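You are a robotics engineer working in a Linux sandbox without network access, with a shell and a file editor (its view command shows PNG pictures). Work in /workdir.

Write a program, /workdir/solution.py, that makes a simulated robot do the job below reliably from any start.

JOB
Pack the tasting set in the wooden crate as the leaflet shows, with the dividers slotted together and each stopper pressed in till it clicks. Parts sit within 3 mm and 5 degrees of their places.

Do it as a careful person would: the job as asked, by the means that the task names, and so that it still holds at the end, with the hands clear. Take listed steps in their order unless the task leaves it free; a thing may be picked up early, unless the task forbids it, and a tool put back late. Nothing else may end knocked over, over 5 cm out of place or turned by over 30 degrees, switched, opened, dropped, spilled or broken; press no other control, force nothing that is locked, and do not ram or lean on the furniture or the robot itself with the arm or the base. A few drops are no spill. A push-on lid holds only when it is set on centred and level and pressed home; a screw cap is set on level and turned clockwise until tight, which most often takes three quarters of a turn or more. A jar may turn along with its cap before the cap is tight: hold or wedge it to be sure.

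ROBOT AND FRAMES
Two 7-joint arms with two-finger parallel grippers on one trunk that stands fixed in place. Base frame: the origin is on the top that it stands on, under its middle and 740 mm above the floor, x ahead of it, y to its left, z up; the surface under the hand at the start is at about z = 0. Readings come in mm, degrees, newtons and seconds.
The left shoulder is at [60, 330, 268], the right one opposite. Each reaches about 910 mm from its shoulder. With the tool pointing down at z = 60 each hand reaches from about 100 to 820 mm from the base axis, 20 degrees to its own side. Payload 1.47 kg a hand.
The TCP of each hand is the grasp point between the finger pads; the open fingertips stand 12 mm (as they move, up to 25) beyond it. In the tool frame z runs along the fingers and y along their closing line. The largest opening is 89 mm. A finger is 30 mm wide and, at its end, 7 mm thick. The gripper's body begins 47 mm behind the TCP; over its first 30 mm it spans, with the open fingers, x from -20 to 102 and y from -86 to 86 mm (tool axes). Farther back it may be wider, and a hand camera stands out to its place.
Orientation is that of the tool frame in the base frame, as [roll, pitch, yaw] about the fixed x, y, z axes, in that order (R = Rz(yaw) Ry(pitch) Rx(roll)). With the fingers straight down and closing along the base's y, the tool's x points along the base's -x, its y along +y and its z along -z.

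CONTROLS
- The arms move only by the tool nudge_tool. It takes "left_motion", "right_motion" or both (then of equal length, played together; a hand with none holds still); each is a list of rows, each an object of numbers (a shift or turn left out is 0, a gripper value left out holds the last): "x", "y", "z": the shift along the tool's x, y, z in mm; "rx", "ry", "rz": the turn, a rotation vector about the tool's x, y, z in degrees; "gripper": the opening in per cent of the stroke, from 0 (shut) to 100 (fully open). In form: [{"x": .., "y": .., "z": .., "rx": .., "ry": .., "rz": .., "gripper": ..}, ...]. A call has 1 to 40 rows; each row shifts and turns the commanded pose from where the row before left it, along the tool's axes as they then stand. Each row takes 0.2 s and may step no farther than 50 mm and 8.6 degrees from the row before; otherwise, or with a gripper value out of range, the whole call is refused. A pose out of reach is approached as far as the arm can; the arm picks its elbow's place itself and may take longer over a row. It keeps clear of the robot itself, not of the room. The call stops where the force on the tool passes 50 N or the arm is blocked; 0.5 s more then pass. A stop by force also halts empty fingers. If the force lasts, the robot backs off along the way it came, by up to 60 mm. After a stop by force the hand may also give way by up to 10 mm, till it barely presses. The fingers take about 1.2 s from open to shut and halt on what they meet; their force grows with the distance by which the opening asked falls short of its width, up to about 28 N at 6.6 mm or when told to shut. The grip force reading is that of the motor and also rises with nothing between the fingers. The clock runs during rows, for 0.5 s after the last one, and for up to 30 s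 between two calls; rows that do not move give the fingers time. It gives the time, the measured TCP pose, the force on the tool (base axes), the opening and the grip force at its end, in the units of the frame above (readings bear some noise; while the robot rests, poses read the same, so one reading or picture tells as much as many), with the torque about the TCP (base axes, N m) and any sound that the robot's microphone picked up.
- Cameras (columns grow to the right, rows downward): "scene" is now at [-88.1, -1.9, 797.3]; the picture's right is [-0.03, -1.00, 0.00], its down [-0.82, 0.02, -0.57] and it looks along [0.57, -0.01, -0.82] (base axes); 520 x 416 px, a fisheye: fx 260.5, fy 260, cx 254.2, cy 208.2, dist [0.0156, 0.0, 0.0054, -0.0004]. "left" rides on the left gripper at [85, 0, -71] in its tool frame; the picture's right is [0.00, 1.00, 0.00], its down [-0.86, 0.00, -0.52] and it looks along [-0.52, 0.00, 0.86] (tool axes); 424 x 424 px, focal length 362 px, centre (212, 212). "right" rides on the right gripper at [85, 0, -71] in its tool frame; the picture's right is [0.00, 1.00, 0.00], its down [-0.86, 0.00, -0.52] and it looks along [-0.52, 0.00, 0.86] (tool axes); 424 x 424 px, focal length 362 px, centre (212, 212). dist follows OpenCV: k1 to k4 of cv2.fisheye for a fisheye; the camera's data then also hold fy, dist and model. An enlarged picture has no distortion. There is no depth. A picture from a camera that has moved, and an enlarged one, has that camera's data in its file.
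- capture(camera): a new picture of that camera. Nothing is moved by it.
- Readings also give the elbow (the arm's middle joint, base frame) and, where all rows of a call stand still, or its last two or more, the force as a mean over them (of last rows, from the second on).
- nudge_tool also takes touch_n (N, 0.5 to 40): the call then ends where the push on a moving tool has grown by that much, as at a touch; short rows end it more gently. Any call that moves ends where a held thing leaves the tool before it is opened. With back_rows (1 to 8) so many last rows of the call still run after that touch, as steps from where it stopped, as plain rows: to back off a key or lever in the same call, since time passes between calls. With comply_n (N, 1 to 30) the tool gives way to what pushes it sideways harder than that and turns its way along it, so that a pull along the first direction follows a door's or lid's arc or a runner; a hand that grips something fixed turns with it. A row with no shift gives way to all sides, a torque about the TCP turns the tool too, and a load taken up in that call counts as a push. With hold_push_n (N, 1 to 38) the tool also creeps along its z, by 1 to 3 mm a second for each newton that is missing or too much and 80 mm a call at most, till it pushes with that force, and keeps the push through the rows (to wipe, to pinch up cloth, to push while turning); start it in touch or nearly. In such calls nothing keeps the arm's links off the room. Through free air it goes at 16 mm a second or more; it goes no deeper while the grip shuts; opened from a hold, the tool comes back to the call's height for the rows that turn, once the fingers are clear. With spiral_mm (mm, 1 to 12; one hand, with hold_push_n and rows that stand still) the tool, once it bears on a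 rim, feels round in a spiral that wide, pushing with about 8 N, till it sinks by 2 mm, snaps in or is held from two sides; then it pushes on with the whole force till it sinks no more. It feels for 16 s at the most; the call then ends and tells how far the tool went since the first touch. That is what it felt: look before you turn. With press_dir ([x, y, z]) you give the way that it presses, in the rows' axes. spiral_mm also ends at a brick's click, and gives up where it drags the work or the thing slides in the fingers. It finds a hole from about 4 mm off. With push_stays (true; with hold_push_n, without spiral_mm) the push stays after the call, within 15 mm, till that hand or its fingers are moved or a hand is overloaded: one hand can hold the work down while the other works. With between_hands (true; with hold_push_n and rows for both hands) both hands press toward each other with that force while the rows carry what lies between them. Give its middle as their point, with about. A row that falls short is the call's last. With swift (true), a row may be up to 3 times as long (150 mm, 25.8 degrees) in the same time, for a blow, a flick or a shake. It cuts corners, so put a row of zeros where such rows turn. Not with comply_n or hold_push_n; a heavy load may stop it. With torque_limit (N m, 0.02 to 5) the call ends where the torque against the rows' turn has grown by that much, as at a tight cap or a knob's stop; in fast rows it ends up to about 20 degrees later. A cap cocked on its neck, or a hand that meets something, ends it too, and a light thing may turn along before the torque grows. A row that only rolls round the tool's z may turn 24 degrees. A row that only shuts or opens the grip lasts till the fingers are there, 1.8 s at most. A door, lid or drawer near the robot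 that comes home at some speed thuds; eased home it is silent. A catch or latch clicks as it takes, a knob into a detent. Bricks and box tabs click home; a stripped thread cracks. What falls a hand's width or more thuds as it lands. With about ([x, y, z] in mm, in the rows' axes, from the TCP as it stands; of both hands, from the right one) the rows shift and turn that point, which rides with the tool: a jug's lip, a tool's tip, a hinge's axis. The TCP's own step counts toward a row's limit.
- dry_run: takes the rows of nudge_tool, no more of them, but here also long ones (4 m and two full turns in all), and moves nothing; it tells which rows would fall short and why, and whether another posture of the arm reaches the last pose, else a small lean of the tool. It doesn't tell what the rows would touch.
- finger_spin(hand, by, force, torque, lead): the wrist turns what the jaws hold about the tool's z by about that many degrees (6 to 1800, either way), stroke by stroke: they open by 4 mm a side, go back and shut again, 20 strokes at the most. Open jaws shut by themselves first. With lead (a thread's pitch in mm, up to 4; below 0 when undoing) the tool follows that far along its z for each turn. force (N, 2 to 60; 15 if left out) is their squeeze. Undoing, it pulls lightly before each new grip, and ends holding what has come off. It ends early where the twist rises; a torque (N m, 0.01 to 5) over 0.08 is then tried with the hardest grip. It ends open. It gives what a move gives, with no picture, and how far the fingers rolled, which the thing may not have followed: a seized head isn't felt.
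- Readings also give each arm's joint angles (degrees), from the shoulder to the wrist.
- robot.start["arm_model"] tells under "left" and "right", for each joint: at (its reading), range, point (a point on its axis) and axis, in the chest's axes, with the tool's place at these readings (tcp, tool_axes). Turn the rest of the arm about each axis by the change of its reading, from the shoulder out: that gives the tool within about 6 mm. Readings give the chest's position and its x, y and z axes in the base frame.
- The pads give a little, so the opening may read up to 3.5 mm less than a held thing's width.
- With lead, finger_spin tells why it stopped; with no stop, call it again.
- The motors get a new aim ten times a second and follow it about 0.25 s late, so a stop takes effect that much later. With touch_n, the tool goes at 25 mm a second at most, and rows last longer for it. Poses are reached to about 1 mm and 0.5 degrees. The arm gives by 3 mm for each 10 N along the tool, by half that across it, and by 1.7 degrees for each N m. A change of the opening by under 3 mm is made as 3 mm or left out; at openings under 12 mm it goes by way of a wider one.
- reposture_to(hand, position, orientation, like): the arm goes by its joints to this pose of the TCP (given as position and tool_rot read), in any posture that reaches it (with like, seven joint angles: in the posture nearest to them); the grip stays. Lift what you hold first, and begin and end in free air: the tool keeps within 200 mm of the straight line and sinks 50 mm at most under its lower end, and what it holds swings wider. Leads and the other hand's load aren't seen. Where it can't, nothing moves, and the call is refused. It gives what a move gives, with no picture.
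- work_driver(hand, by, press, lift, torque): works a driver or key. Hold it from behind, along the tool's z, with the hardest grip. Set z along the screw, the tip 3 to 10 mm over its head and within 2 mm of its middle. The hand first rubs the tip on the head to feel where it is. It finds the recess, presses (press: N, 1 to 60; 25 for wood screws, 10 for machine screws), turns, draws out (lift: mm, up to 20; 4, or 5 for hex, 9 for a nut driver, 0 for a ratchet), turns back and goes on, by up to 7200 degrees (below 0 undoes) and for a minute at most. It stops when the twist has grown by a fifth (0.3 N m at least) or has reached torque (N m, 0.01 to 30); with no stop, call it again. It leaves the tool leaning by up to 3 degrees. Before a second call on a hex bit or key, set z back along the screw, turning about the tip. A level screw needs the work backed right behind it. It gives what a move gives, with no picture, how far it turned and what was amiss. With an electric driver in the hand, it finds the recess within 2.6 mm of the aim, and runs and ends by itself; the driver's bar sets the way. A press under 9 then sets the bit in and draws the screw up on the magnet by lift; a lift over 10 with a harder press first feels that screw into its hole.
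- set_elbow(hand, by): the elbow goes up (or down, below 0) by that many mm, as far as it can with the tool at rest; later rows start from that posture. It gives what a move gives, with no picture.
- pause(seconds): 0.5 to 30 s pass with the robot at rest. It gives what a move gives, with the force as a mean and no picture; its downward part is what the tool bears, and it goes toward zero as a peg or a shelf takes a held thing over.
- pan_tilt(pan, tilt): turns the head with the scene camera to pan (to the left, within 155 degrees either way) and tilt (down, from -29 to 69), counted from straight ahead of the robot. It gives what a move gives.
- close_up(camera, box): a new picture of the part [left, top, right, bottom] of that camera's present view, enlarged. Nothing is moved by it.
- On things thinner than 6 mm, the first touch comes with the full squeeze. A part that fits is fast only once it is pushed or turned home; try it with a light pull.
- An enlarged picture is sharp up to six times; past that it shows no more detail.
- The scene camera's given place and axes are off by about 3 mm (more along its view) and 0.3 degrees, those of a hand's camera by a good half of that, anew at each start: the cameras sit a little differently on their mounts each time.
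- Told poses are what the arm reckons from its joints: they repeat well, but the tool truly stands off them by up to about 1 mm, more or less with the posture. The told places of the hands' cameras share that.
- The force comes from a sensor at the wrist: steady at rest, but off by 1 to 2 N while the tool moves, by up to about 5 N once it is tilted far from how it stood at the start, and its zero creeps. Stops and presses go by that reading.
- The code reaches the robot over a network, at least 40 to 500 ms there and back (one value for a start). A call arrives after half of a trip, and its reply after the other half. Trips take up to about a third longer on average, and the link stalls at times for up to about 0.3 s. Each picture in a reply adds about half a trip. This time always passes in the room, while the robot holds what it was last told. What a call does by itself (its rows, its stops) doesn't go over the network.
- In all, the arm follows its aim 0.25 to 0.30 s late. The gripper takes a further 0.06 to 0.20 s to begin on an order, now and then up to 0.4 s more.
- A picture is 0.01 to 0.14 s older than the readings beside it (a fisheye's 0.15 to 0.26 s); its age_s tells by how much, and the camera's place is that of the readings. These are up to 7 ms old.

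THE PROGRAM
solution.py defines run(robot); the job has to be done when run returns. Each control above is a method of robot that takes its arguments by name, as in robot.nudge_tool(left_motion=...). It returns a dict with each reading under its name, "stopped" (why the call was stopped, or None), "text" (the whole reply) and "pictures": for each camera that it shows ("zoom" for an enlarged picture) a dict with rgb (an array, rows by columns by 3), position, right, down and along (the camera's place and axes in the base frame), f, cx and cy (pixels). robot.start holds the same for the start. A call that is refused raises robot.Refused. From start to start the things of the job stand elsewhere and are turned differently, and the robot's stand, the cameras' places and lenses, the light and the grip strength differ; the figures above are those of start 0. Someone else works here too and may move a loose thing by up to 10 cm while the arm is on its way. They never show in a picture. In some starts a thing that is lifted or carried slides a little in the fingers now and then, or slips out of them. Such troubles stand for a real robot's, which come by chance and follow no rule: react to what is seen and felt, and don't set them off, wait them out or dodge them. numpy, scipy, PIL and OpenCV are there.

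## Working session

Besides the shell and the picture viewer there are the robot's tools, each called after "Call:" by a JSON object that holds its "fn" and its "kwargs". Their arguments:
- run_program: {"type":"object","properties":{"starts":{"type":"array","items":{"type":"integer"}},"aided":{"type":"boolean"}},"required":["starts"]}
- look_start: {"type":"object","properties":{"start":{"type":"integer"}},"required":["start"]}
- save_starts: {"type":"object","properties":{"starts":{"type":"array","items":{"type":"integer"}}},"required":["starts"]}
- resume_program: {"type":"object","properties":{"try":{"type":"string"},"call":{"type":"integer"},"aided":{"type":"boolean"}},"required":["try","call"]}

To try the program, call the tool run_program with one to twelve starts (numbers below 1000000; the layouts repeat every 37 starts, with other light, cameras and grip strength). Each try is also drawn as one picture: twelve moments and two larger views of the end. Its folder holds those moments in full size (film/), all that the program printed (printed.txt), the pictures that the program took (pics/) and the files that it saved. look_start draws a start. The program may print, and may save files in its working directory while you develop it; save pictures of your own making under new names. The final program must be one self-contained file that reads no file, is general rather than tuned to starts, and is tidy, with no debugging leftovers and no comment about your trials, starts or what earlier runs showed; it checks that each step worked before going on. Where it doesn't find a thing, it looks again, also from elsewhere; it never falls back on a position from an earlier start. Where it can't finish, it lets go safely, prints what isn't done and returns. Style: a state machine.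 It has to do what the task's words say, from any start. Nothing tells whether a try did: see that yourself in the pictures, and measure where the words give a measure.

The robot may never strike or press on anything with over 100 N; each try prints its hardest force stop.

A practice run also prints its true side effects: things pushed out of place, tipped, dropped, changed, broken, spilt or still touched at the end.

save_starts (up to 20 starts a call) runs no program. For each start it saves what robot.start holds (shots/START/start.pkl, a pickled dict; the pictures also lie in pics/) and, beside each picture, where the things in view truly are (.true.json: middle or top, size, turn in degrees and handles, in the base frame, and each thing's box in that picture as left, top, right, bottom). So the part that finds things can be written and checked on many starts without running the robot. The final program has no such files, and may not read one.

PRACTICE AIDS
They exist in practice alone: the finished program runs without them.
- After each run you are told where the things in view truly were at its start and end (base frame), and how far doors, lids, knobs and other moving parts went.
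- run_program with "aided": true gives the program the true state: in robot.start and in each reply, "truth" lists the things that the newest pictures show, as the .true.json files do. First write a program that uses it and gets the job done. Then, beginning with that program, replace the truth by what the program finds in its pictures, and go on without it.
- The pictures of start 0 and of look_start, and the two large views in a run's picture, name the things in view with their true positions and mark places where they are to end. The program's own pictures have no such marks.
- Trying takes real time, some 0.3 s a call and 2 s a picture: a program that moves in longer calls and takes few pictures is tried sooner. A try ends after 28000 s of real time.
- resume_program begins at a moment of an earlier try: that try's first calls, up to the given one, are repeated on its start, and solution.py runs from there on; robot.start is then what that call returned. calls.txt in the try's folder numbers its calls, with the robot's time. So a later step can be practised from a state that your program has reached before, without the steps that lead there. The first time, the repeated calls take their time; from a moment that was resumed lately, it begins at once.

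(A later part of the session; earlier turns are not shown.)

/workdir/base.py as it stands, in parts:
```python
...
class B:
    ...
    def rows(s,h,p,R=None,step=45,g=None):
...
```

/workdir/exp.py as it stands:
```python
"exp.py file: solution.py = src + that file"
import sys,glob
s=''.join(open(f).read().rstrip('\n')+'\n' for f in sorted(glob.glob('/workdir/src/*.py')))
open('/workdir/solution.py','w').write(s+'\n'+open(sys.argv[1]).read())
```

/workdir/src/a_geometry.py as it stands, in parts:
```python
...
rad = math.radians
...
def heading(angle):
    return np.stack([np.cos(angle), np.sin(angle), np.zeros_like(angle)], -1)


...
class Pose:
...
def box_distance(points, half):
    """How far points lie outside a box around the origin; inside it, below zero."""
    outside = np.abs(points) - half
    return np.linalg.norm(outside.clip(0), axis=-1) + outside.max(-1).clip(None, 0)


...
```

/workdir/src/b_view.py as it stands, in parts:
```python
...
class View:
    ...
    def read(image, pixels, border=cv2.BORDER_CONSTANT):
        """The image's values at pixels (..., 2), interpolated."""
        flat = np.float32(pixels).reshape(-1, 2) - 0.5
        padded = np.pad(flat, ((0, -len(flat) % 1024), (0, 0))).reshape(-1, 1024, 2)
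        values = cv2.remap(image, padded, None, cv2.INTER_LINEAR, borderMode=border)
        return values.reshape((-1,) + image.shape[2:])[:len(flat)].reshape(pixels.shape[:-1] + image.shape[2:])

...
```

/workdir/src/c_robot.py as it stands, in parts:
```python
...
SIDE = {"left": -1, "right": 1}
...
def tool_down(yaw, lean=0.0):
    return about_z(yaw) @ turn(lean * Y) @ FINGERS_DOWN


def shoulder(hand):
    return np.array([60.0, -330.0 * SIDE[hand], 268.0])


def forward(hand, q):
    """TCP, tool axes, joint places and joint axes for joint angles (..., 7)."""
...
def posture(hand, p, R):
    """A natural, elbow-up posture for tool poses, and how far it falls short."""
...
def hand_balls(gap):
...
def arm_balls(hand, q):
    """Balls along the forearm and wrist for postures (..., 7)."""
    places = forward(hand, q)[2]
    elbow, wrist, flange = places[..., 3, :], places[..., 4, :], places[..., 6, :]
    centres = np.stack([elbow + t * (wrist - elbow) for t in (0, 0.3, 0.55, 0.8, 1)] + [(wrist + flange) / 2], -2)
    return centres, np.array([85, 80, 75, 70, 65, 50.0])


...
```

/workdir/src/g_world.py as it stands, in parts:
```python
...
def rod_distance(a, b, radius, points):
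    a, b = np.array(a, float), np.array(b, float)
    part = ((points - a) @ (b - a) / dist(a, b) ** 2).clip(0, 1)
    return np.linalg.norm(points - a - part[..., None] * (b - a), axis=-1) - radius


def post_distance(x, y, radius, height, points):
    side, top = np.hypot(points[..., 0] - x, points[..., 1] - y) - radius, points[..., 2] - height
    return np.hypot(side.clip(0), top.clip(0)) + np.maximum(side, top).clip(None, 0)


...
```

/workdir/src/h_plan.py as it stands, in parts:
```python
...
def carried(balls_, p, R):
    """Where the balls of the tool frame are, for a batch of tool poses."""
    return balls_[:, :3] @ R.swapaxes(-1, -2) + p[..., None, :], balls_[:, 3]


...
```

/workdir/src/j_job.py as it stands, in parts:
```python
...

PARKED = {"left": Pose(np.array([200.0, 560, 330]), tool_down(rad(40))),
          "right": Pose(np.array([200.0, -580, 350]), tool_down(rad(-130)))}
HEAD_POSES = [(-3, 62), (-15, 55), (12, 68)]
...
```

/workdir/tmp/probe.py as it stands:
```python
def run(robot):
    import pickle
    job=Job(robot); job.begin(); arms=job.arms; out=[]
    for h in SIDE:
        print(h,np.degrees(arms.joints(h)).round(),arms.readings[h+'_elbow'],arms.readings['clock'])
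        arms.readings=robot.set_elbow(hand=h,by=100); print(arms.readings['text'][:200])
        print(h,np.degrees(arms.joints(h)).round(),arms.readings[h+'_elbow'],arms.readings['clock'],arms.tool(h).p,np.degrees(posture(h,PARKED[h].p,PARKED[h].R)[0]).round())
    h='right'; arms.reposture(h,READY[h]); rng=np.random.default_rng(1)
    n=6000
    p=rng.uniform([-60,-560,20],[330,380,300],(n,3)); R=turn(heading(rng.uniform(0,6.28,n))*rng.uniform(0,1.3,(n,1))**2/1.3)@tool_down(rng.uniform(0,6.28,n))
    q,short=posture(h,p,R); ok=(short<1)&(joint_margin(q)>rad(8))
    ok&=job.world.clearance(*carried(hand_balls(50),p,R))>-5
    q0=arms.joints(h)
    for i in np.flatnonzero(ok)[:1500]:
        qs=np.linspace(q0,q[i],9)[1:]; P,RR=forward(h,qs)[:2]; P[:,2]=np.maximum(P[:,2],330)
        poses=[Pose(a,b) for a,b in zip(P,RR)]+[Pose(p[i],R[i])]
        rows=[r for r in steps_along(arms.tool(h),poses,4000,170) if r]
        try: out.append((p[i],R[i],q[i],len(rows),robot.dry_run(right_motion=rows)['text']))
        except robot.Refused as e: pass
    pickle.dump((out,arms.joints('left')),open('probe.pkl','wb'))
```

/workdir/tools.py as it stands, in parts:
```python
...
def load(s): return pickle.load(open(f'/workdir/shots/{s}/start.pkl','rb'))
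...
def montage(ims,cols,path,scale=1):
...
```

Call:
{"fn": "run_program", "kwargs": {"starts": [0]}}

```text
start 0: the program ran to its end; ended at 113 s after 1516 calls; force stops 0; side effects: none; picture: runs/016_start0/film.png
truly, at the start (base frame, mm): wooden crate middle [315.0, 130.0, 35.0], turned -90.0 degrees; long divider middle [355.0, 398.0, 32.0], turned -90.0 degrees; long divider middle [395.0, 398.0, 32.0], turned -90.0 degrees; short divider middle [235.0, 390.0, 32.0], turned -90.0 degrees; short divider middle [275.0, 390.0, 32.0], turned -90.0 degrees; short divider middle [315.0, 390.0, 32.0], turned -90.0 degrees; blue bottle middle [309.0, -264.0, 57.0], turned 121.0 degrees; blue shot glass middle [180.0, -100.0, 39.0], turned -58.0 degrees; blue shot glass middle [272.0, -108.0, 39.0], turned -18.0 degrees; blue shot glass middle [363.0, -172.0, 39.0], turned -92.0 degrees; green bottle middle [383.0, -264.0, 57.0], turned -152.0 degrees; green shot glass middle [77.0, -59.0, 30.0], turned 83.0 degrees; green shot glass middle [314.0, -35.0, 39.0], turned 107.0 degrees; green shot glass middle [394.0, -106.0, 39.0], turned 90.0 degrees; orange bottle middle [232.0, -249.0, 57.0], turned -92.0 degrees; orange shot glass middle [394.0, -42.0, 39.0], turned 90.0 degrees
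truly, at the end (base frame, mm): wooden crate middle [315.0, 130.0, 35.0], turned -90.0 degrees; long divider middle [355.0, 398.0, 32.0], turned -90.0 degrees; long divider middle [395.0, 398.0, 32.0], turned -90.0 degrees; short divider middle [275.0, 390.0, 32.0], turned -90.0 degrees; short divider middle [315.0, 390.0, 32.0], turned -90.0 degrees; blue bottle middle [309.0, -264.0, 57.0], turned 121.0 degrees; blue shot glass middle [180.0, -100.0, 39.0], turned -58.0 degrees; blue shot glass middle [272.0, -108.0, 39.0], turned -18.0 degrees; blue shot glass middle [363.0, -172.0, 39.0], turned -92.0 degrees; green bottle middle [383.0, -264.0, 57.0], turned -152.0 degrees; green shot glass middle [77.0, -59.0, 30.0], turned 83.0 degrees; green shot glass middle [314.0, -35.0, 39.0], turned 107.0 degrees; green shot glass middle [394.0, -106.0, 39.0], turned 90.0 degrees; orange bottle middle [232.0, -249.0, 57.0], turned -92.0 degrees; orange shot glass middle [394.0, -42.0, 39.0], turned 90.0 degrees; orange shot glass middle [23.0, -165.0, 30.0], turned 30.0 degrees
left [-57. -41.  -1. 135.  -1.  86. 162.] [-25.1, 201.0, 522.0] 31.6
clock: 32.5
left_position: [199.6, 559.5, 330.2]
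left_tool_rot: [179.7, 0.0, -139.8]
left_wrist_force: [-0.2, -0.2, 0.6]
left_wrist_torque: [0.03, -0.03, 0.0]
left_finger_gap: 88.8
left_finger_force: 
left [-57. -41.  -1. 135.  -1.  86. 162.] [-25.1, 201.0, 522.0] 32.5 [199.6 559.5 330.2] [-66. -41.   5. 135.   3.  86. 158.]
right [-12. -46. -30. 128. -21.  93. -85.] [-122.8, -318.0, 503.1] 32.5
clock: 33.8
left_position: [199.6, 559.5, 330.1]
left_tool_rot: [179.7, 0.0, -139.8]
left_wrist_force: [-0.2, -0.1, 0.4]
left_wrist_torque: [0.01, -0.03, 0.0]
left_finger_gap: 88.8
left_finger_force: 
right [ -40.  -39.  -14.  129.   -8.   88. -101.] [-58.2, -246.9, 529.1] 33.8 [ 199.2 -580.3  350.4] [ -61.  -37.    0.  129.    0.   88. -111.]
```

```bash
cd /workdir; cat > tmp/probe2.py <<'E'
exec(open('/workdir/dev.py').read())
import re
out,ql=pickle.load(open('runs/016_start0/probe.pkl','rb'))
C=Counter(); rows=[]
pl=forward('left',ql)[2]
for p,R,q,n,t in out:
    m=re.search(r'\(row (\d+): ([^;]*);',t); why='ok' if 'every row is in reach' in t else m.group(2)+(' last' if int(m.group(1))==n else ' way')+(' NOPOST' if 'no clear posture' in t else '')
    C[why]+=1
    hb=carried(hand_balls(88),p,R); ab=arm_balls('right',q); c=np.vstack([hb[0],ab[0]]); r=np.r_[hb[1],ab[1]]
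    d=[(rod_distance(shoulder('left')*[1,1,0],shoulder('left'),0,c)-r).min(),(rod_distance(shoulder('left'),pl[3],0,c)-r).min(),
       (rod_distance(shoulder('right')*[1,1,0],shoulder('right'),0,c)-r).min(),(rod_distance(shoulder('right'),forward('right',q)[2][3],0,hb[0])-hb[1]).min(),
       (rod_distance((-20,0,60),(-130,0,750),0,c)-r).min(),(box_distance(c-[0,0,108],np.array([85,31,14]))-r).min(),(post_distance(0,0,53,57,c)-r).min()]
    rows.append((why,np.array(d),p,q))
print(C)
ok=np.array([d for w,d,*_ in rows if w=='ok']); print('ok min',ok.min(0),'1%',np.percentile(ok,1,axis=0))
for w in C:
    if w!='ok':
        print(w)
        for _,d,p,q in [x for x in rows if x[0]==w][:14]: print('   ',d.round(),p.round(),np.degrees(q).round())
E
python3 tmp/probe2.py | cut -c1-200
```

```text
Counter({'ok': 1124, 'the arm would meet the other arm way NOPOST': 170, 'the arm would meet the other arm way': 49, "the arm would meet the robot's body last NOPOST": 44, 'the arm would meet the othe
ok min [76.1 72.1 60.9 60.9 -5.2 -9.2 15. ] 1% [152.7 123.8  70.2  70.3  28.4   1.7  42.8]
the arm would meet the other arm way NOPOST
    [133.  28. 213. 378.   5.  80. 124.] [-49. 148. 171.] [102.  18.  -0. 102.   2.  74. -87.]
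    [ 81.  30. 213. 374.  42. 144. 171.] [ -2. 210. 211.] [ 96.   6.  -1. 116.   6.  45. -97.]
    [ 92. 117. 213. 364.  69.  45.  68.] [ 81. 155.  27.] [  87.   22.    0.  125.    0.   33. -113.]
    [ 70.  65. 213. 379. 112. 133. 188.] [124. 192. 200.] [ 83.   9.   0. 112.  -0.  55.  61.]
    [ 69.  76. 213. 376. 108. 152. 181.] [159. 258.  75.] [ 81.  33.  -0.  98.  -2.  47. 110.]
    [111.  69. 213. 378.  22.  61.  79.] [  3. 117. 130.] [ 97.   9.   0. 121.  -0.  58.  -2.]
    [ 69.  69. 213. 361. 135. 247. 302.] [219. 346. 234.] [  77.   24.   -0.   98.   -4.   26. -128.]
    [120.  37. 213. 383. 129. 198. 261.] [140. 184. 300.] [ 81.   7.   0.  98.  -1.  74. -49.]
    [ 67.  60. 213. 383. 131. 234. 268.] [109. 274. 254.] [ 79.  24.  -1.  83.  20.  72. 119.]
    [ 97. -47. 213. 374.  23. 218. 248.] [-31. 259. 263.] [  99.   25.    0.   78.   -1.   78. -105.]
    [137.  83. 213. 381.  89. 117. 174.] [ 92. 109. 231.] [ 87.  -3.   1. 119.  -5.  68.  29.]
    [ 98. -20. 213. 282.  42.  76. 111.] [ -9.  73. 203.] [ 96.  29.  -1.  85.   7. 112.  75.]
    [101.  91. 213. 372. 114. 122. 167.] [ 93. 149. 200.] [ 84.  -1.  -2. 126.  13.  49.  -7.]
    [110.  82. 213. 376.  70.  51.  77.] [ 58. 147.  65.] [  89.   20.   -0.  118.    6.   49. -143.]
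the arm would meet the other arm last
    [ 88. 113. 213. 379. 154. 167. 212.] [221. 225.  99.] [ 72.  30.   0.  97.   6.  55. -94.]
    [120. 138. 213. 380. 152. 190. 226.] [210. 223. 120.] [73. 28.  0. 97.  6. 58. 46.]
    [155. 150. 213. 361. 112.  31. 101.] [ 65.  92. 171.] [ 79.   5.  -5. 123.  33.  71.  25.]
    [125. 125. 213. 377. 143. 231. 273.] [235. 307. 136.] [ 75.  35.  -0.  86.  -0.  50. 119.]
    [156. 176. 187. 343.  89.   2.  43.] [122.  81.  86.] [ 82.   3.   0. 140.  -2.  36. -46.]
    [132. 138. 213. 377. 142. 166. 220.] [224. 234. 115.] [ 75.  27.  -0. 100.  -4.  50. 103.]
    [137. 155. 213. 382. 176. 131. 181.] [161. 194. 167.] [ 70.  20.  -2. 103.  32.  67.  84.]
    [159. 126. 196. 352.  65.  11.  77.] [ 71.  94. 136.] [ 89.  -1.   1. 135.  -5.  46.  66.]
    [134. 194. 213. 340. 166. 120. 189.] [259. 283.  34.] [ 62.  38.  11. 109.  32.   8. -41.]
    [119. 160. 213. 376. 164. 208. 259.] [289. 250.  79.] [ 70.  37.  -1.  92.  -6.  49. -84.]
    [145. 139. 213. 351. 131.  91. 118.] [ 95. 136. 146.] [ 76.  10.   3. 118.  18.  60. 155.]
    [117. 143. 213. 372. 128. 113. 150.] [169. 161.  75.] [ 77.  19.   0. 120.   0.  41.  57.]
    [159. 209. 202. 351. 167.  56. 110.] [ 95. 154.  88.] [ 75.  23. -13. 132.  89.  70. -81.]
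    [127. 155. 213. 369. 143. 153. 195.] [207. 251.  31.] [ 73.  36.   1. 102.  11.  37.  81.]
the arm is stretched way NOPOST
    [122. 114. 213. 321. 123. 218. 288.] [262. 272. 205.] [ 77.  49.  -1.  48. -13.  94. 150.]
    [ 65.  69. 213. 381. 108. 161. 232.] [199. 311.  33.] [ 80.  53.  -1.  69.  -5.  62. 149.]
    [ 98.  71. 213. 303.  97. 211. 278.] [162. 294. 276.] [ 83.  50.  -0.  33.  -5. 104.  98.]
    [ 87.  95. 213. 383. 126. 216. 287.] [216. 356. 160.] [ 76.  50.   0.  56.   2.  70. 130.]
    [ 92.  84. 213. 383. 116. 191. 262.] [234. 282.  78.] [ 79.  51.  -1.  66. -11.  74.  32.]
    [ 86.  85. 213. 374. 120. 241. 308.] [188. 327. 215.] [ 79.  44.  -0.  55.  -1.  80. 112.]
    [ 78.  69. 213. 365. 105. 240. 297.] [212. 284. 234.] [ 83.  44.  -1.  52. -16.  93. -27.]
    [ 63.  63. 213. 377. 106. 211. 280.] [178. 339. 180.] [ 81.  50.  -0.  50.  -2.  81. -57.]
    [ 96.  99. 213. 383. 129. 221. 264.] [217. 244. 136.] [78. 41. -0. 72. -8. 81. 44.]
    [ 71.  71. 213. 382. 101. 140. 213.] [260. 364.  59.] [  79.   64.   -2.   48.  -14.   66. -143.]
    [ 56. 120. 213. 380. 138. 173. 239.] [162. 279.  65.] [ 72.  58.   2.  57.  19.  85. -15.]
    [ 69.  66. 213. 373.  99. 176. 246.] [181. 342. 115.] [80. 58. -0. 47. -2. 79. 75.]
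    [ 88.  87. 213. 372. 137. 248. 296.] [230. 275. 189.] [  76.   43.   -0.   61.   -3.   85. -124.]
    [ 71.  87. 213. 380. 126. 217. 289.] [214. 335. 127.] [ 78.  44.  -0.  72.  -4.  59. 148.]
the arm would meet the other arm last NOPOST
    [119. 103. 213. 354. 152. 158. 225.] [169. 229. 223.] [  81.    4.   -6.  124.   56.   29. -136.]
    [138. 134. 213. 383. 159. 153. 209.] [176. 198. 196.] [74. 19. -1. 98. 13. 69. 99.]
    [ 91. 132. 213. 365. 147. 137. 170.] [223. 256.  34.] [  69.   36.    6.  104.  -13.   32. -163.]
    [133.  80. 213. 383. 171. 211. 276.] [186. 211. 281.] [ 74.  11.  -1.  96.  13.  69. -80.]
    [102.  87. 213. 322. 127. 204. 270.] [314. 195. 149.] [  77.   44.    3.   72.  -37.   90. -165.]
    [109.  96. 213. 374. 128. 132. 170.] [247. 218. 101.] [  78.   27.   -1.  105.  -29.   48. -112.]
    [165. 113. 213. 350. 154. 191. 256.] [160. 135. 284.] [  78.   -2.   -0.  110.    1.   70. -155.]
    [104.  69. 213. 219. 110.  94. 169.] [151.  41. 252.] [  81.   37.    1.   73.   -9.  134. -141.]
    [ 97.  97. 213. 381. 124. 182. 220.] [214. 256.  50.] [78. 43. -1. 84. -7. 60. 90.]
    [206.  99. 206. 298.  14.  40. 105.] [ 36.  52. 178.] [ 96.  -5.   1. 129.  -7.  66. 155.]
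    [ 78.  78. 213. 380. 122. 206. 242.] [177. 267. 165.] [80. 27. -0. 91. -2. 58. 65.]
    [ 69. 101. 213. 366. 128. 188. 227.] [241. 279. 112.] [ 79.  29.  -2. 103. -25.  34. -38.]
    [107. 111. 213. 377. 130. 165. 240.] [218. 297.  29.] [76. 47. -0. 82. -0. 50. 78.]
    [ 85.  86. 213. 380. 145. 240. 284.] [196. 342. 170.] [  73.   40.    4.   73.    8.   59. -159.]
the arm would meet the robot's body last NOPOST
    [504. 464.  49.  73. 241. 149. 185.] [ 114. -210.  154.] [   1.  -14.  -14.  167.   29.   95. -134.]
    [649. 460.  76. 162. 276. 300. 293.] [ -42. -396.   74.] [-156.   -3.   -6.  157.    8.   76.   45.]
    [339. 250.  61.  61. 127. 193. 264.] [  52. -468.  227.] [-105.  -75.   -2.  165.    7.   94.   85.]
    [426. 379.  56.  91. 200. 156. 222.] [ 182. -325.  132.] [ 52. -28.  10. 169. -22.  87. 142.]
    [308. 184. 180. 223.  16. 100. 165.] [ 46. -18. 246.] [  98.  -32.    3.  144.  -13.   70. -136.]
    [254. 102. 213. 247.  28.  82. 147.] [ 21. -32. 238.] [ 97. -11.  -0. 125.   1.  91.  99.]
    [411. 244.  57.  66.  85. 281. 341.] [  84. -438.  148.] [-84. -56.  -1. 170.   3.  87. 104.]
    [662. 479.  58.  82. 297. 289. 288.] [ -42. -342.  176.] [-140.   -3.    5.  150.  -14.  106.  -65.]
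    [572. 439.  55.  76. 241. 236. 250.] [ -52. -307.  127.] [-157.  -47.    0.  172.  -16.   85.  121.]
    [484. 411.  51.  51. 189. 188. 241.] [ 140. -230.  226.] [ 54. -80.   1. 166.  -1.  95. -91.]
    [457. 375.  65.  71. 125. 150. 195.] [  58. -235.  208.] [128. -68.   5. 166. -12. 104.  12.]
    [507. 394.  62.  62. 156. 202. 267.] [ 172. -365.  245.] [-27. -89.  -1. 165.   4. 100.  47.]
    [435. 349.  59.  63.  98. 123. 143.] [ 158. -210.  210.] [108. -44.  14. 168. -31. 101. -37.]
    [488. 402.  63.  63. 170. 166. 186.] [   7. -235.  200.] [121. -91.   0. 172.  -1.  99. -30.]
the arm would meet the robot's body way NOPOST
    [496. 474.  69. 110. 156. 125. 114.] [  -8. -196.  115.] [148.  -6.  40. 167. -33.  84. -49.]
    [536. 388.  63.  52. 236. 254. 297.] [ 157. -316.  263.] [  72.  -77.    2.  160.  -20.  117. -158.]
    [610. 507.  59. 124. 317. 249. 260.] [ 140. -305.   80.] [-50.   1.  -8. 167.  21.  80. -76.]
    [583. 437.  69. 155. 227. 226. 223.] [ -29. -366.   86.] [157.  -5.  11. 161.  14.  81. -36.]
the arm would meet the other arm way
    [388. 334. 168. 232.  45.  27.  19.] [ -16. -122.   46.] [135.  19.   6. 142. -32.  78. 135.]
    [119. 139. 213. 380. -43.  68.  89.] [ 23. 172.  98.] [113.  30.   4. 113. -65.  76.  92.]
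    [104. 107. 206. 365.  67.  68. 101.] [ 64. 134. 123.] [ 89.   5.  -0. 130.   1.  42.  26.]
    [172. 120. 197. 354.  12.  46.  50.] [-18. 131. 116.] [  99.    4.   -1.  134.    7.   34. -128.]
    [119. 134. 213. 380. -50.  68.  66.] [-45. 162.  87.] [112.  24.   1. 111. -32.  60.  98.]
    [111. 133. 213. 374. 123.  78. 124.] [157. 163. 100.] [ 79.  16.  -0. 120.   0.  44. -78.]
    [218.  83. 213. 311.  17. 146. 211.] [-34.  80. 279.] [ 94. -13.   7. 122.   4.  68. 161.]
    [117. 170. 213. 327. 144.  87. 155.] [251. 296.  40.] [  71.   38.    3.  113.    5.   -5. -132.]
    [165. 187. 196. 351.  91. -13.  22.] [ 87. 100.  35.] [ 83.  14.  -1. 135.  23.  34. -93.]
    [107. 141. 213. 380. 188. 198. 221.] [182. 258. 116.] [ 64.  35.   1.  94.  48.  64. -75.]
    [182. 103. 208. 318.  59.  67. 125.] [ 34.  95. 189.] [ 92.  -4.  -1. 128.   8.  58. 152.]
    [ 86.  80. 213. 377. -52. 142. 153.] [-58. 234. 135.] [110.  24.   0. 105. -35.  53.  91.]
    [127. 112. 204. 362.  43.  25.  33.] [ 38. 126.  83.] [  93.   10.   -0.  131.    0.   39. -105.]
    [203. 167. 213. 359. -37.   9.  46.] [-15.  93. 101.] [112.  20.   3. 116. -31.  72. -79.]
the arm is stretched way
    [ 86. 129. 213. 383. 152. 211. 280.] [192. 330. 118.] [ 70.  50.   2.  64.  24.  71. 109.]
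    [127. 120. 213. 348. 145. 238. 309.] [276. 306. 282.] [ 73.  46.  -0.  42.  -4.  90. -92.]
    [161. 171. 213. 379. 157. 180. 255.] [288. 290.  27.] [ 69.  51.   0.  74.   2.  54. -44.]
    [206. 202. 213. 340. 174. 251. 323.] [326. 272. 300.] [ 66.  44.  -0.  41.  -0.  93. -71.]
    [137. 131. 213. 376. 133. 237. 307.] [248. 339. 279.] [ 76.  45.  -0.  45.  -4.  83. -55.]
    [174. 173. 213. 368. 153. 237. 309.] [304. 295. 258.] [ 71.  46.  -0.  45.  -6.  88. -42.]
    [162. 208. 213. 297. 187. 143. 202.] [220. 167.  70.] [ 60.  72.   3.  38.  22. 120.   8.]
    [124. 124. 213. 382. 127. 146. 220.] [260. 352.  43.] [ 73.  64.   0.  48.   1.  67. -49.]
    [149. 150. 213. 383. 138. 148. 222.] [291. 342.  40.] [ 71.  65.   0.  47.   0.  68. -40.]
    [172. 172. 213. 382. 151. 174. 248.] [323. 317.  55.] [69. 59. -1. 55. -4. 66. 80.]
    [220. 252. 213. 312. 212. 167. 215.] [276. 123. 101.] [ 57.  53.   1.  63.  15. 108. -54.]
    [143. 154. 213. 293. 151. 176. 230.] [215. 159. 186.] [ 71.  47.   0.  55.   3. 115.  48.]
    [ 73. 121. 213. 255. 150. 100. 149.] [113. 163. 137.] [ 68.  68.   3.  41.  30. 130.  35.]
    [109. 133. 213. 378. 140. 169. 244.] [248. 299.  27.] [ 73.  50.   0.  77.   1.  52. -59.]
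the arm would meet the robot's body way
    [324. 222. 177. 208.  27. 125. 190.] [-20. -68. 260.] [108. -40.   0. 146.  -1.  75. -63.]
    [379. 316. 134. 229.  35.   8.  47.] [ -49. -112.   43.] [ 119.   -7.    2.  159.   -7.   47. -101.]
    [341. 303.  97. 193.  31.  22.  87.] [-16. -73. 146.] [110. -44.   3. 169. -10.  47. -38.]
    [408. 326. 182. 189.  60. 154. 196.] [ -25. -143.  269.] [139. -30.   8. 143. -24. 102.  33.]
    [460. 388. 154. 154. 111. 171. 228.] [ -60. -162.  299.] [155. -23.  11. 139. -31. 112. -60.]
    [371. 336. 123. 146.  38.  86. 121.] [  76. -128.  208.] [130. -21.  18. 162. -42.  98.  63.]
    [529. 410.  71.  79. 174. 204. 257.] [ -46. -398.  155.] [ 157.  -19.   -5.  163.   25.   95. -120.]
the arm would meet the robot's body last
    [413. 384.  70. 132. 116.  63.  72.] [  60. -233.   73.] [ 68. -22.  -4. 170.  10.  72. -61.]
    [602. 451.  64.  70. 247. 296. 333.] [ 176. -358.  215.] [  0. -59.   2. 161.  -6.  98. -60.]
    [573. 426.  61.  75. 284. 301. 310.] [ -50. -350.  196.] [-152.  -41.    3.  158.   -8.   99.  118.]
    [371. 324.  60.  78. 122.  89. 116.] [  20. -218.  100.] [ 84. -28.  -0. 168.  13.  77. 153.]
    [381. 354.  81. 194. 159. 137. 197.] [325. -41. 179.] [  2. -41.  72. 173.  25. -12. 163.]
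    [560. 435.  62.  71. 250. 290. 320.] [ 168. -441.  216.] [   7.  -36.   13.  164.  -30.  102. -107.]
```

```bash
cd /workdir; python3 -c "
from tools import *
ims=[load(s)['pictures']['scene']['rgb'] for s in (0,3,7,11,14,19,22,28,33)]
montage(ims,3,'tmp/m.png')"
```

```text
(no output)
```

View /workdir/tmp/m.png

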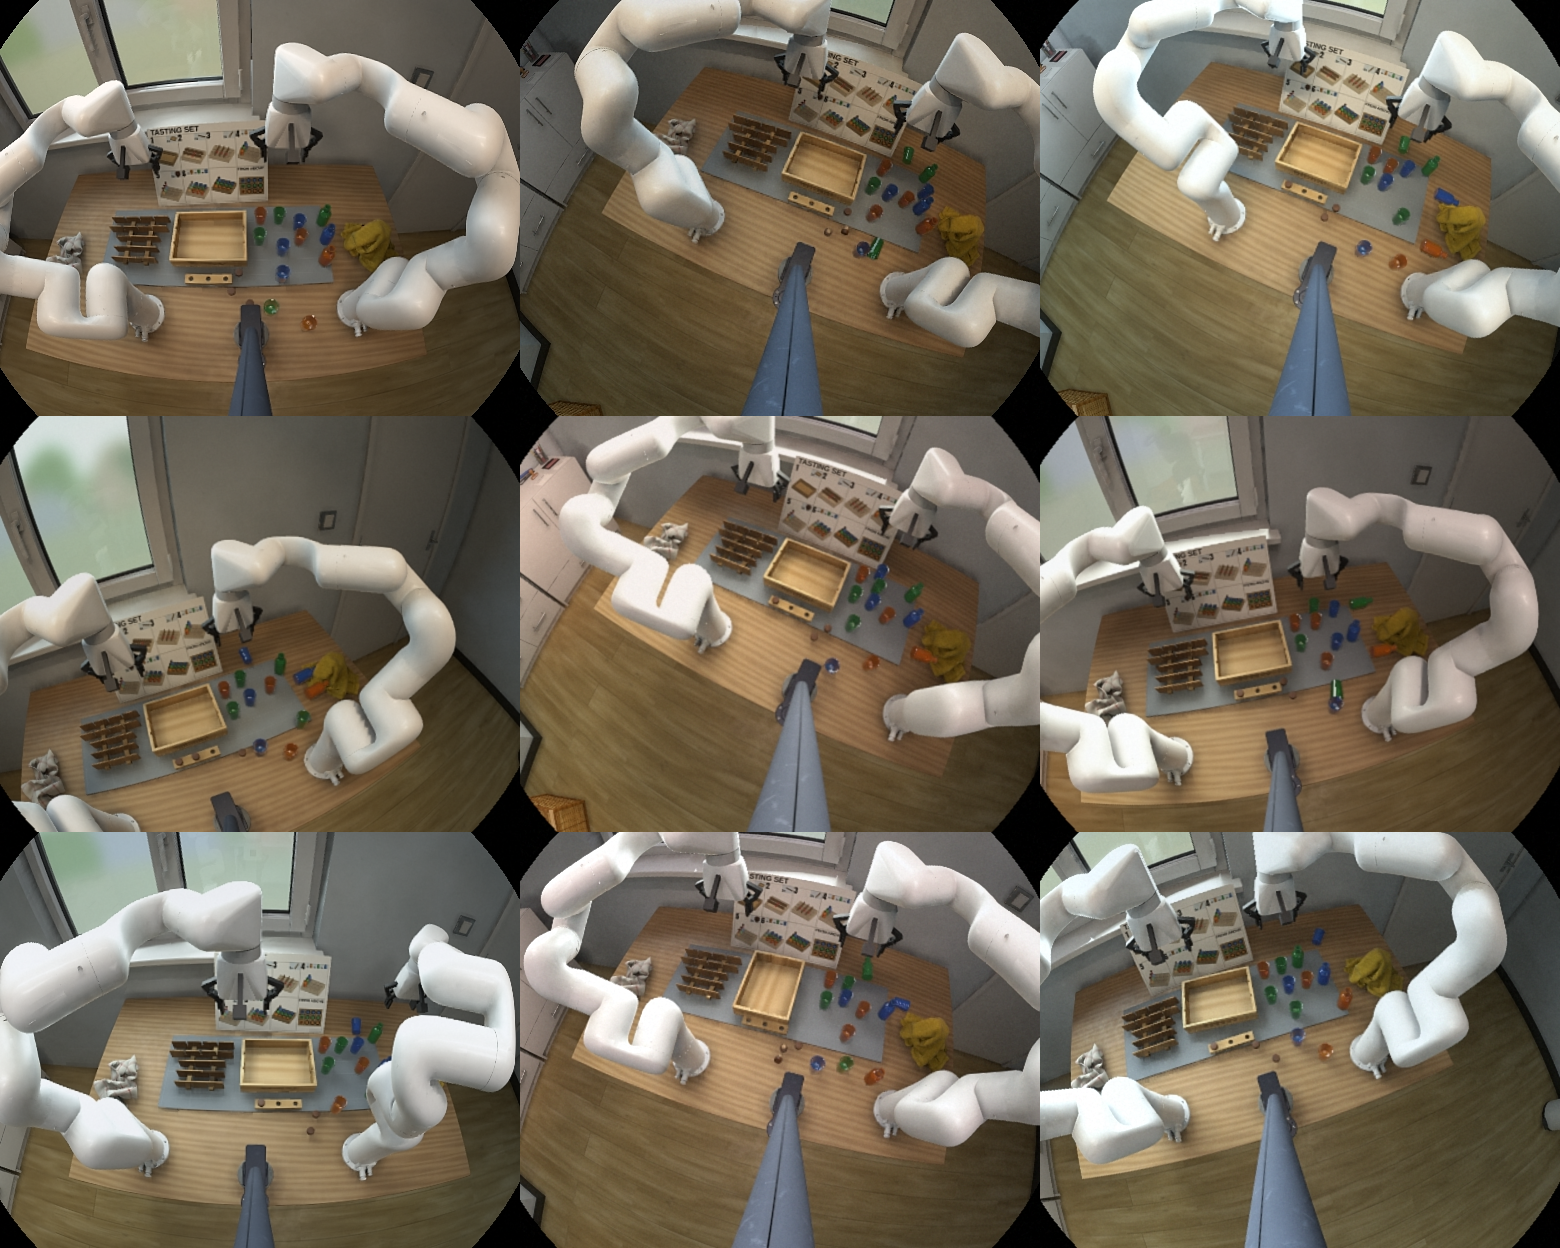

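```bash
cd /workdir; cat > tmp/t.py <<'E'
exec(open('/workdir/dev.py').read())
for r in (300,400,450,500,550):
  for z in (250,330):
    p=shoulder('left')*[1,1,0]+r*heading(rad(75))+z*Z
    q,s=posture('left',p,tool_down(rad(30))); print(r,p,np.degrees(q).round(),forward('left',q)[2][3])
for s in range(0,37,3):
    d=load(s); print(s,[ (np.round(d[h+'_joint angles']).astype(int).tolist(),np.round(d[h+'_position']).astype(int).tolist()) for h in SIDE])
E
python3 tmp/t.py
```

```text
300 [137.6 619.8 250. ] [-75. -35.   0. 144.   0.  70. 135.] [ 27.7 209.5 538.3]
300 [137.6 619.8 330. ] [-75. -35.   0. 131.   0.  84. 135.] [ 27.6 209.2 538.1]
400 [163.5 716.4 250. ] [-75. -14.   0. 128.   0.  66. 135.] [ 54.7 310.2 565. ]
400 [163.5 716.4 330. ] [-75. -15.   0. 116.   0.  79. 135.] [ 53.  304.  564.4]
450 [176.5 764.7 250. ] [-75.  -4.  -0. 118.  -0.  66. 135.] [ 67.6 358.4 564.2]
450 [176.5 764.7 330. ] [-75.  -6.   0. 107.  -0.  79. 135.] [ 66.  352.3 564.8]
500 [189.4 813.  250. ] [-75.   5.   0. 107.   0.  68. 135.] [ 80.1 405.1 555.3]
500 [189.4 813.  330. ] [-75.   4.  -0.  95.  -0.  81. 135.] [ 79.  400.9 556.5]
550 [202.4 861.3 250. ] [-75.  15.   0.  95.   0.  71. 135.] [ 92.4 451.  538. ]
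550 [202.4 861.3 330. ] [-75.  15.   0.  82.  -0.  84. 135.] [ 92.3 450.7 538.2]
0 [([77, -49, -54, 129, -38, 86, -142], [416, 311, 274]), ([46, -16, -8, 114, -2, 82, -141], [380, -94, 344])]
3 [([40, -13, -14, 119, -3, 74, -152], [436, 158, 298]), ([60, -28, -23, 124, -11, 83, -139], [359, -156, 334])]
6 [([80, -56, -40, 124, -33, 102, -133], [358, 292, 352]), ([48, -17, -10, 119, -3, 78, -141], [379, -100, 320])]
9 [([62, -29, -24, 126, -12, 81, -138], [360, 155, 324]), ([83, -23, -50, 121, -18, 75, -140], [433, -163, 288])]
12 [([82, -43, -47, 125, -30, 88, -135], [397, 238, 318]), ([41, -13, -2, 112, 0, 81, -141], [385, -75, 342])]
15 [([75, -21, -51, 120, -17, 74, -149], [458, 211, 284]), ([61, -25, -23, 122, -10, 82, -139], [366, -138, 334])]
18 [([61, -25, -22, 116, -9, 87, -139], [365, 144, 367]), ([64, -30, -25, 120, -12, 88, -138], [357, -162, 360])]
21 [([49, -16, -11, 111, -3, 85, -141], [379, 99, 363]), ([71, -32, -57, 125, -27, 75, -154], [457, -311, 264])]
24 [([53, -30, -19, 127, -9, 82, -142], [353, 169, 327]), ([63, -24, -25, 123, -10, 79, -138], [370, -128, 316])]
27 [([62, -28, -24, 121, -11, 85, -138], [362, 151, 347]), ([66, -24, -40, 129, -16, 71, -146], [418, -200, 263])]
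30 [([72, -32, -48, 125, -24, 78, -146], [431, 250, 289]), ([53, -18, -14, 112, -4, 86, -141], [376, -107, 367])]
33 [([61, -25, -23, 121, -10, 83, -138], [367, 137, 339]), ([83, -19, -51, 121, -16, 71, -141], [438, -149, 271])]
36 [([68, -33, -40, 129, -21, 78, -143], [402, 230, 290]), ([44, -14, -6, 120, -1, 74, -141], [383, -79, 299])]
```

```bash
cd /workdir; python3 - <<'E'
p='src/j_job.py'; s=open(p).read()
s=s.replace('''PARKED = {"left": Pose(np.array([200.0, 560, 330]), tool_down(rad(40))),
          "right": Pose(np.array([200.0, -580, 350]), tool_down(rad(-130)))}''','''PARKED = {"left": Pose(np.array([-130.0, 750, 330]), tool_down(rad(30))),
          "right": Pose(np.array([150.0, -760, 350]), tool_down(rad(-150)))}''')
open(p,'w').write(s)
p='tmp/probe.py'; s=open(p).read()
s=s.replace("[-60,-560,20],[330,380,300]","[-30,-100,20],[350,300,260]").replace("[:1500]","[:1200]")
open(p,'w').write(s)
p='tmp/probe2.py'; s=open(p).read()
s=s[:s.index("for w in C:")].replace('016','017')+'''
D=np.array([d for w,d,*_ in rows if 'stretched' not in w]); W=np.array([w for w,d,*_ in rows if 'stretched' not in w])
o=np.minimum(D[:,0],D[:,1])
for a in range(40,260,20):
    m=(o>=a)&(o<a+20); print(a,m.sum(),'other',sum('other' in w for w in W[m]),'last',sum('other' in w and 'last' in w for w in W[m]))
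for a in range(-10,90,10):
    m=(D[:,4]>=a)&(D[:,4]<a+10)&(o>150); print('mast',a,m.sum(),sum('body' in w for w in W[m]))
'''
open(p,'w').write(s)
E
python3 exp.py tmp/probe.py
```

```text
(no output)
```

Call:
{"fn": "run_program", "kwargs": {"starts": [0]}}

```text
start 0: the program ran to its end; ended at 96 s after 1216 calls; force stops 0; side effects: none; picture: runs/017_start0/film.png
truly, at the start (base frame, mm): wooden crate middle [315.0, 130.0, 35.0], turned -90.0 degrees; long divider middle [355.0, 398.0, 32.0], turned -90.0 degrees; long divider middle [395.0, 398.0, 32.0], turned -90.0 degrees; short divider middle [235.0, 390.0, 32.0], turned -90.0 degrees; short divider middle [275.0, 390.0, 32.0], turned -90.0 degrees; short divider middle [315.0, 390.0, 32.0], turned -90.0 degrees; blue bottle middle [309.0, -264.0, 57.0], turned 121.0 degrees; blue shot glass middle [180.0, -100.0, 39.0], turned -58.0 degrees; blue shot glass middle [272.0, -108.0, 39.0], turned -18.0 degrees; blue shot glass middle [363.0, -172.0, 39.0], turned -92.0 degrees; green bottle middle [383.0, -264.0, 57.0], turned -152.0 degrees; green shot glass middle [77.0, -59.0, 30.0], turned 83.0 degrees; green shot glass middle [314.0, -35.0, 39.0], turned 107.0 degrees; green shot glass middle [394.0, -106.0, 39.0], turned 90.0 degrees; orange bottle middle [232.0, -249.0, 57.0], turned -92.0 degrees; orange shot glass middle [394.0, -42.0, 39.0], turned 90.0 degrees
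truly, at the end (base frame, mm): wooden crate middle [315.0, 130.0, 35.0], turned -90.0 degrees; long divider middle [355.0, 398.0, 32.0], turned -90.0 degrees; long divider middle [395.0, 398.0, 32.0], turned -90.0 degrees; short divider middle [235.0, 390.0, 32.0], turned -90.0 degrees; short divider middle [275.0, 390.0, 32.0], turned -90.0 degrees; short divider middle [315.0, 390.0, 32.0], turned -90.0 degrees; blue bottle middle [309.0, -264.0, 57.0], turned 121.0 degrees; blue shot glass middle [180.0, -100.0, 39.0], turned -58.0 degrees; blue shot glass middle [272.0, -108.0, 39.0], turned -18.0 degrees; blue shot glass middle [363.0, -172.0, 39.0], turned -92.0 degrees; green bottle middle [383.0, -264.0, 57.0], turned -152.0 degrees; green shot glass middle [77.0, -59.0, 30.0], turned 83.0 degrees; green shot glass middle [314.0, -35.0, 39.0], turned 107.0 degrees; green shot glass middle [394.0, -106.0, 39.0], turned 90.0 degrees; orange bottle middle [232.0, -249.0, 57.0], turned -92.0 degrees; orange shot glass middle [394.0, -42.0, 39.0], turned 90.0 degrees
left [-40. -11. -68. 104. -10.  80. 104.] [1.0, 343.9, 559.1] 29.7
clock: 31.4
left_position: [-130.7, 750.1, 329.7]
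left_tool_rot: [180.0, -0.1, -149.9]
left_wrist_force: [-0.2, 0.3, 0.3]
left_wrist_torque: [-0.05, -0.02, 0.0]
left_finger_gap: 88.8
left_finger_force
left [-91.  -4. -22. 104.  -2.  79.  97.] [38.8, 358.0, 563.9] 31.4 [-130.7  750.1  329.7] [-114.   -4.   -0.  104.   -0.   79.   96.]
right [-11. -16. -58. 105. -14.  84. -97.] [-3.2, -364.1, 556.9] 31.4
clock: 32.5
left_position: [-130.6, 750.0, 329.9]
left_tool_rot: [179.9, -0.1, -149.9]
left_wrist_force: [-0.3, 0.1, 0.3]
left_wrist_torque: [-0.03, -0.04, 0.0]
left_finger_gap: 88.8
left_finger_force
right [ -24.  -12.  -48.  105.   -9.   83. -101.] [19.9, -355.1, 562.0] 32.5 [ 149.1 -760.4  350.5] [ -78.   -8.    0.  105.    0.   82. -108.]
```

```bash
cd /workdir; python3 tmp/probe2.py
```

```text
Counter({'ok': 992, 'the arm would meet the other arm way NOPOST': 75, 'the arm would meet the other arm way': 35, 'the arm is stretched way': 28, 'the arm would meet the other arm last NOPOST': 22, 'the arm would meet the other arm last': 18, "the arm would meet the robot's body last NOPOST": 15, 'the arm is stretched way NOPOST': 6, "the arm would meet the robot's body way": 5, "the arm would meet the robot's body way NOPOST": 2, "the arm would meet the robot's body last": 2})
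ok min [ 69.9  69.6  80.3 126.6 -65.5 -17.2  -1.1] 1% [ 80.   84.8  88.8 161.9 -14.2  -2.9  19.9]
40 20 other 20 last 0
60 75 other 60 last 13
80 66 other 34 last 5
100 62 other 24 last 14
120 80 other 10 last 8
140 92 other 0 last 0
160 69 other 0 last 0
180 88 other 0 last 0
200 66 other 0 last 0
220 70 other 0 last 0
240 61 other 0 last 0
mast -10 0 0
mast 0 4 2
mast 10 11 4
mast 20 14 7
mast 30 17 1
mast 40 33 1
mast 50 25 1
mast 60 21 0
mast 70 18 0
mast 80 27 0
```

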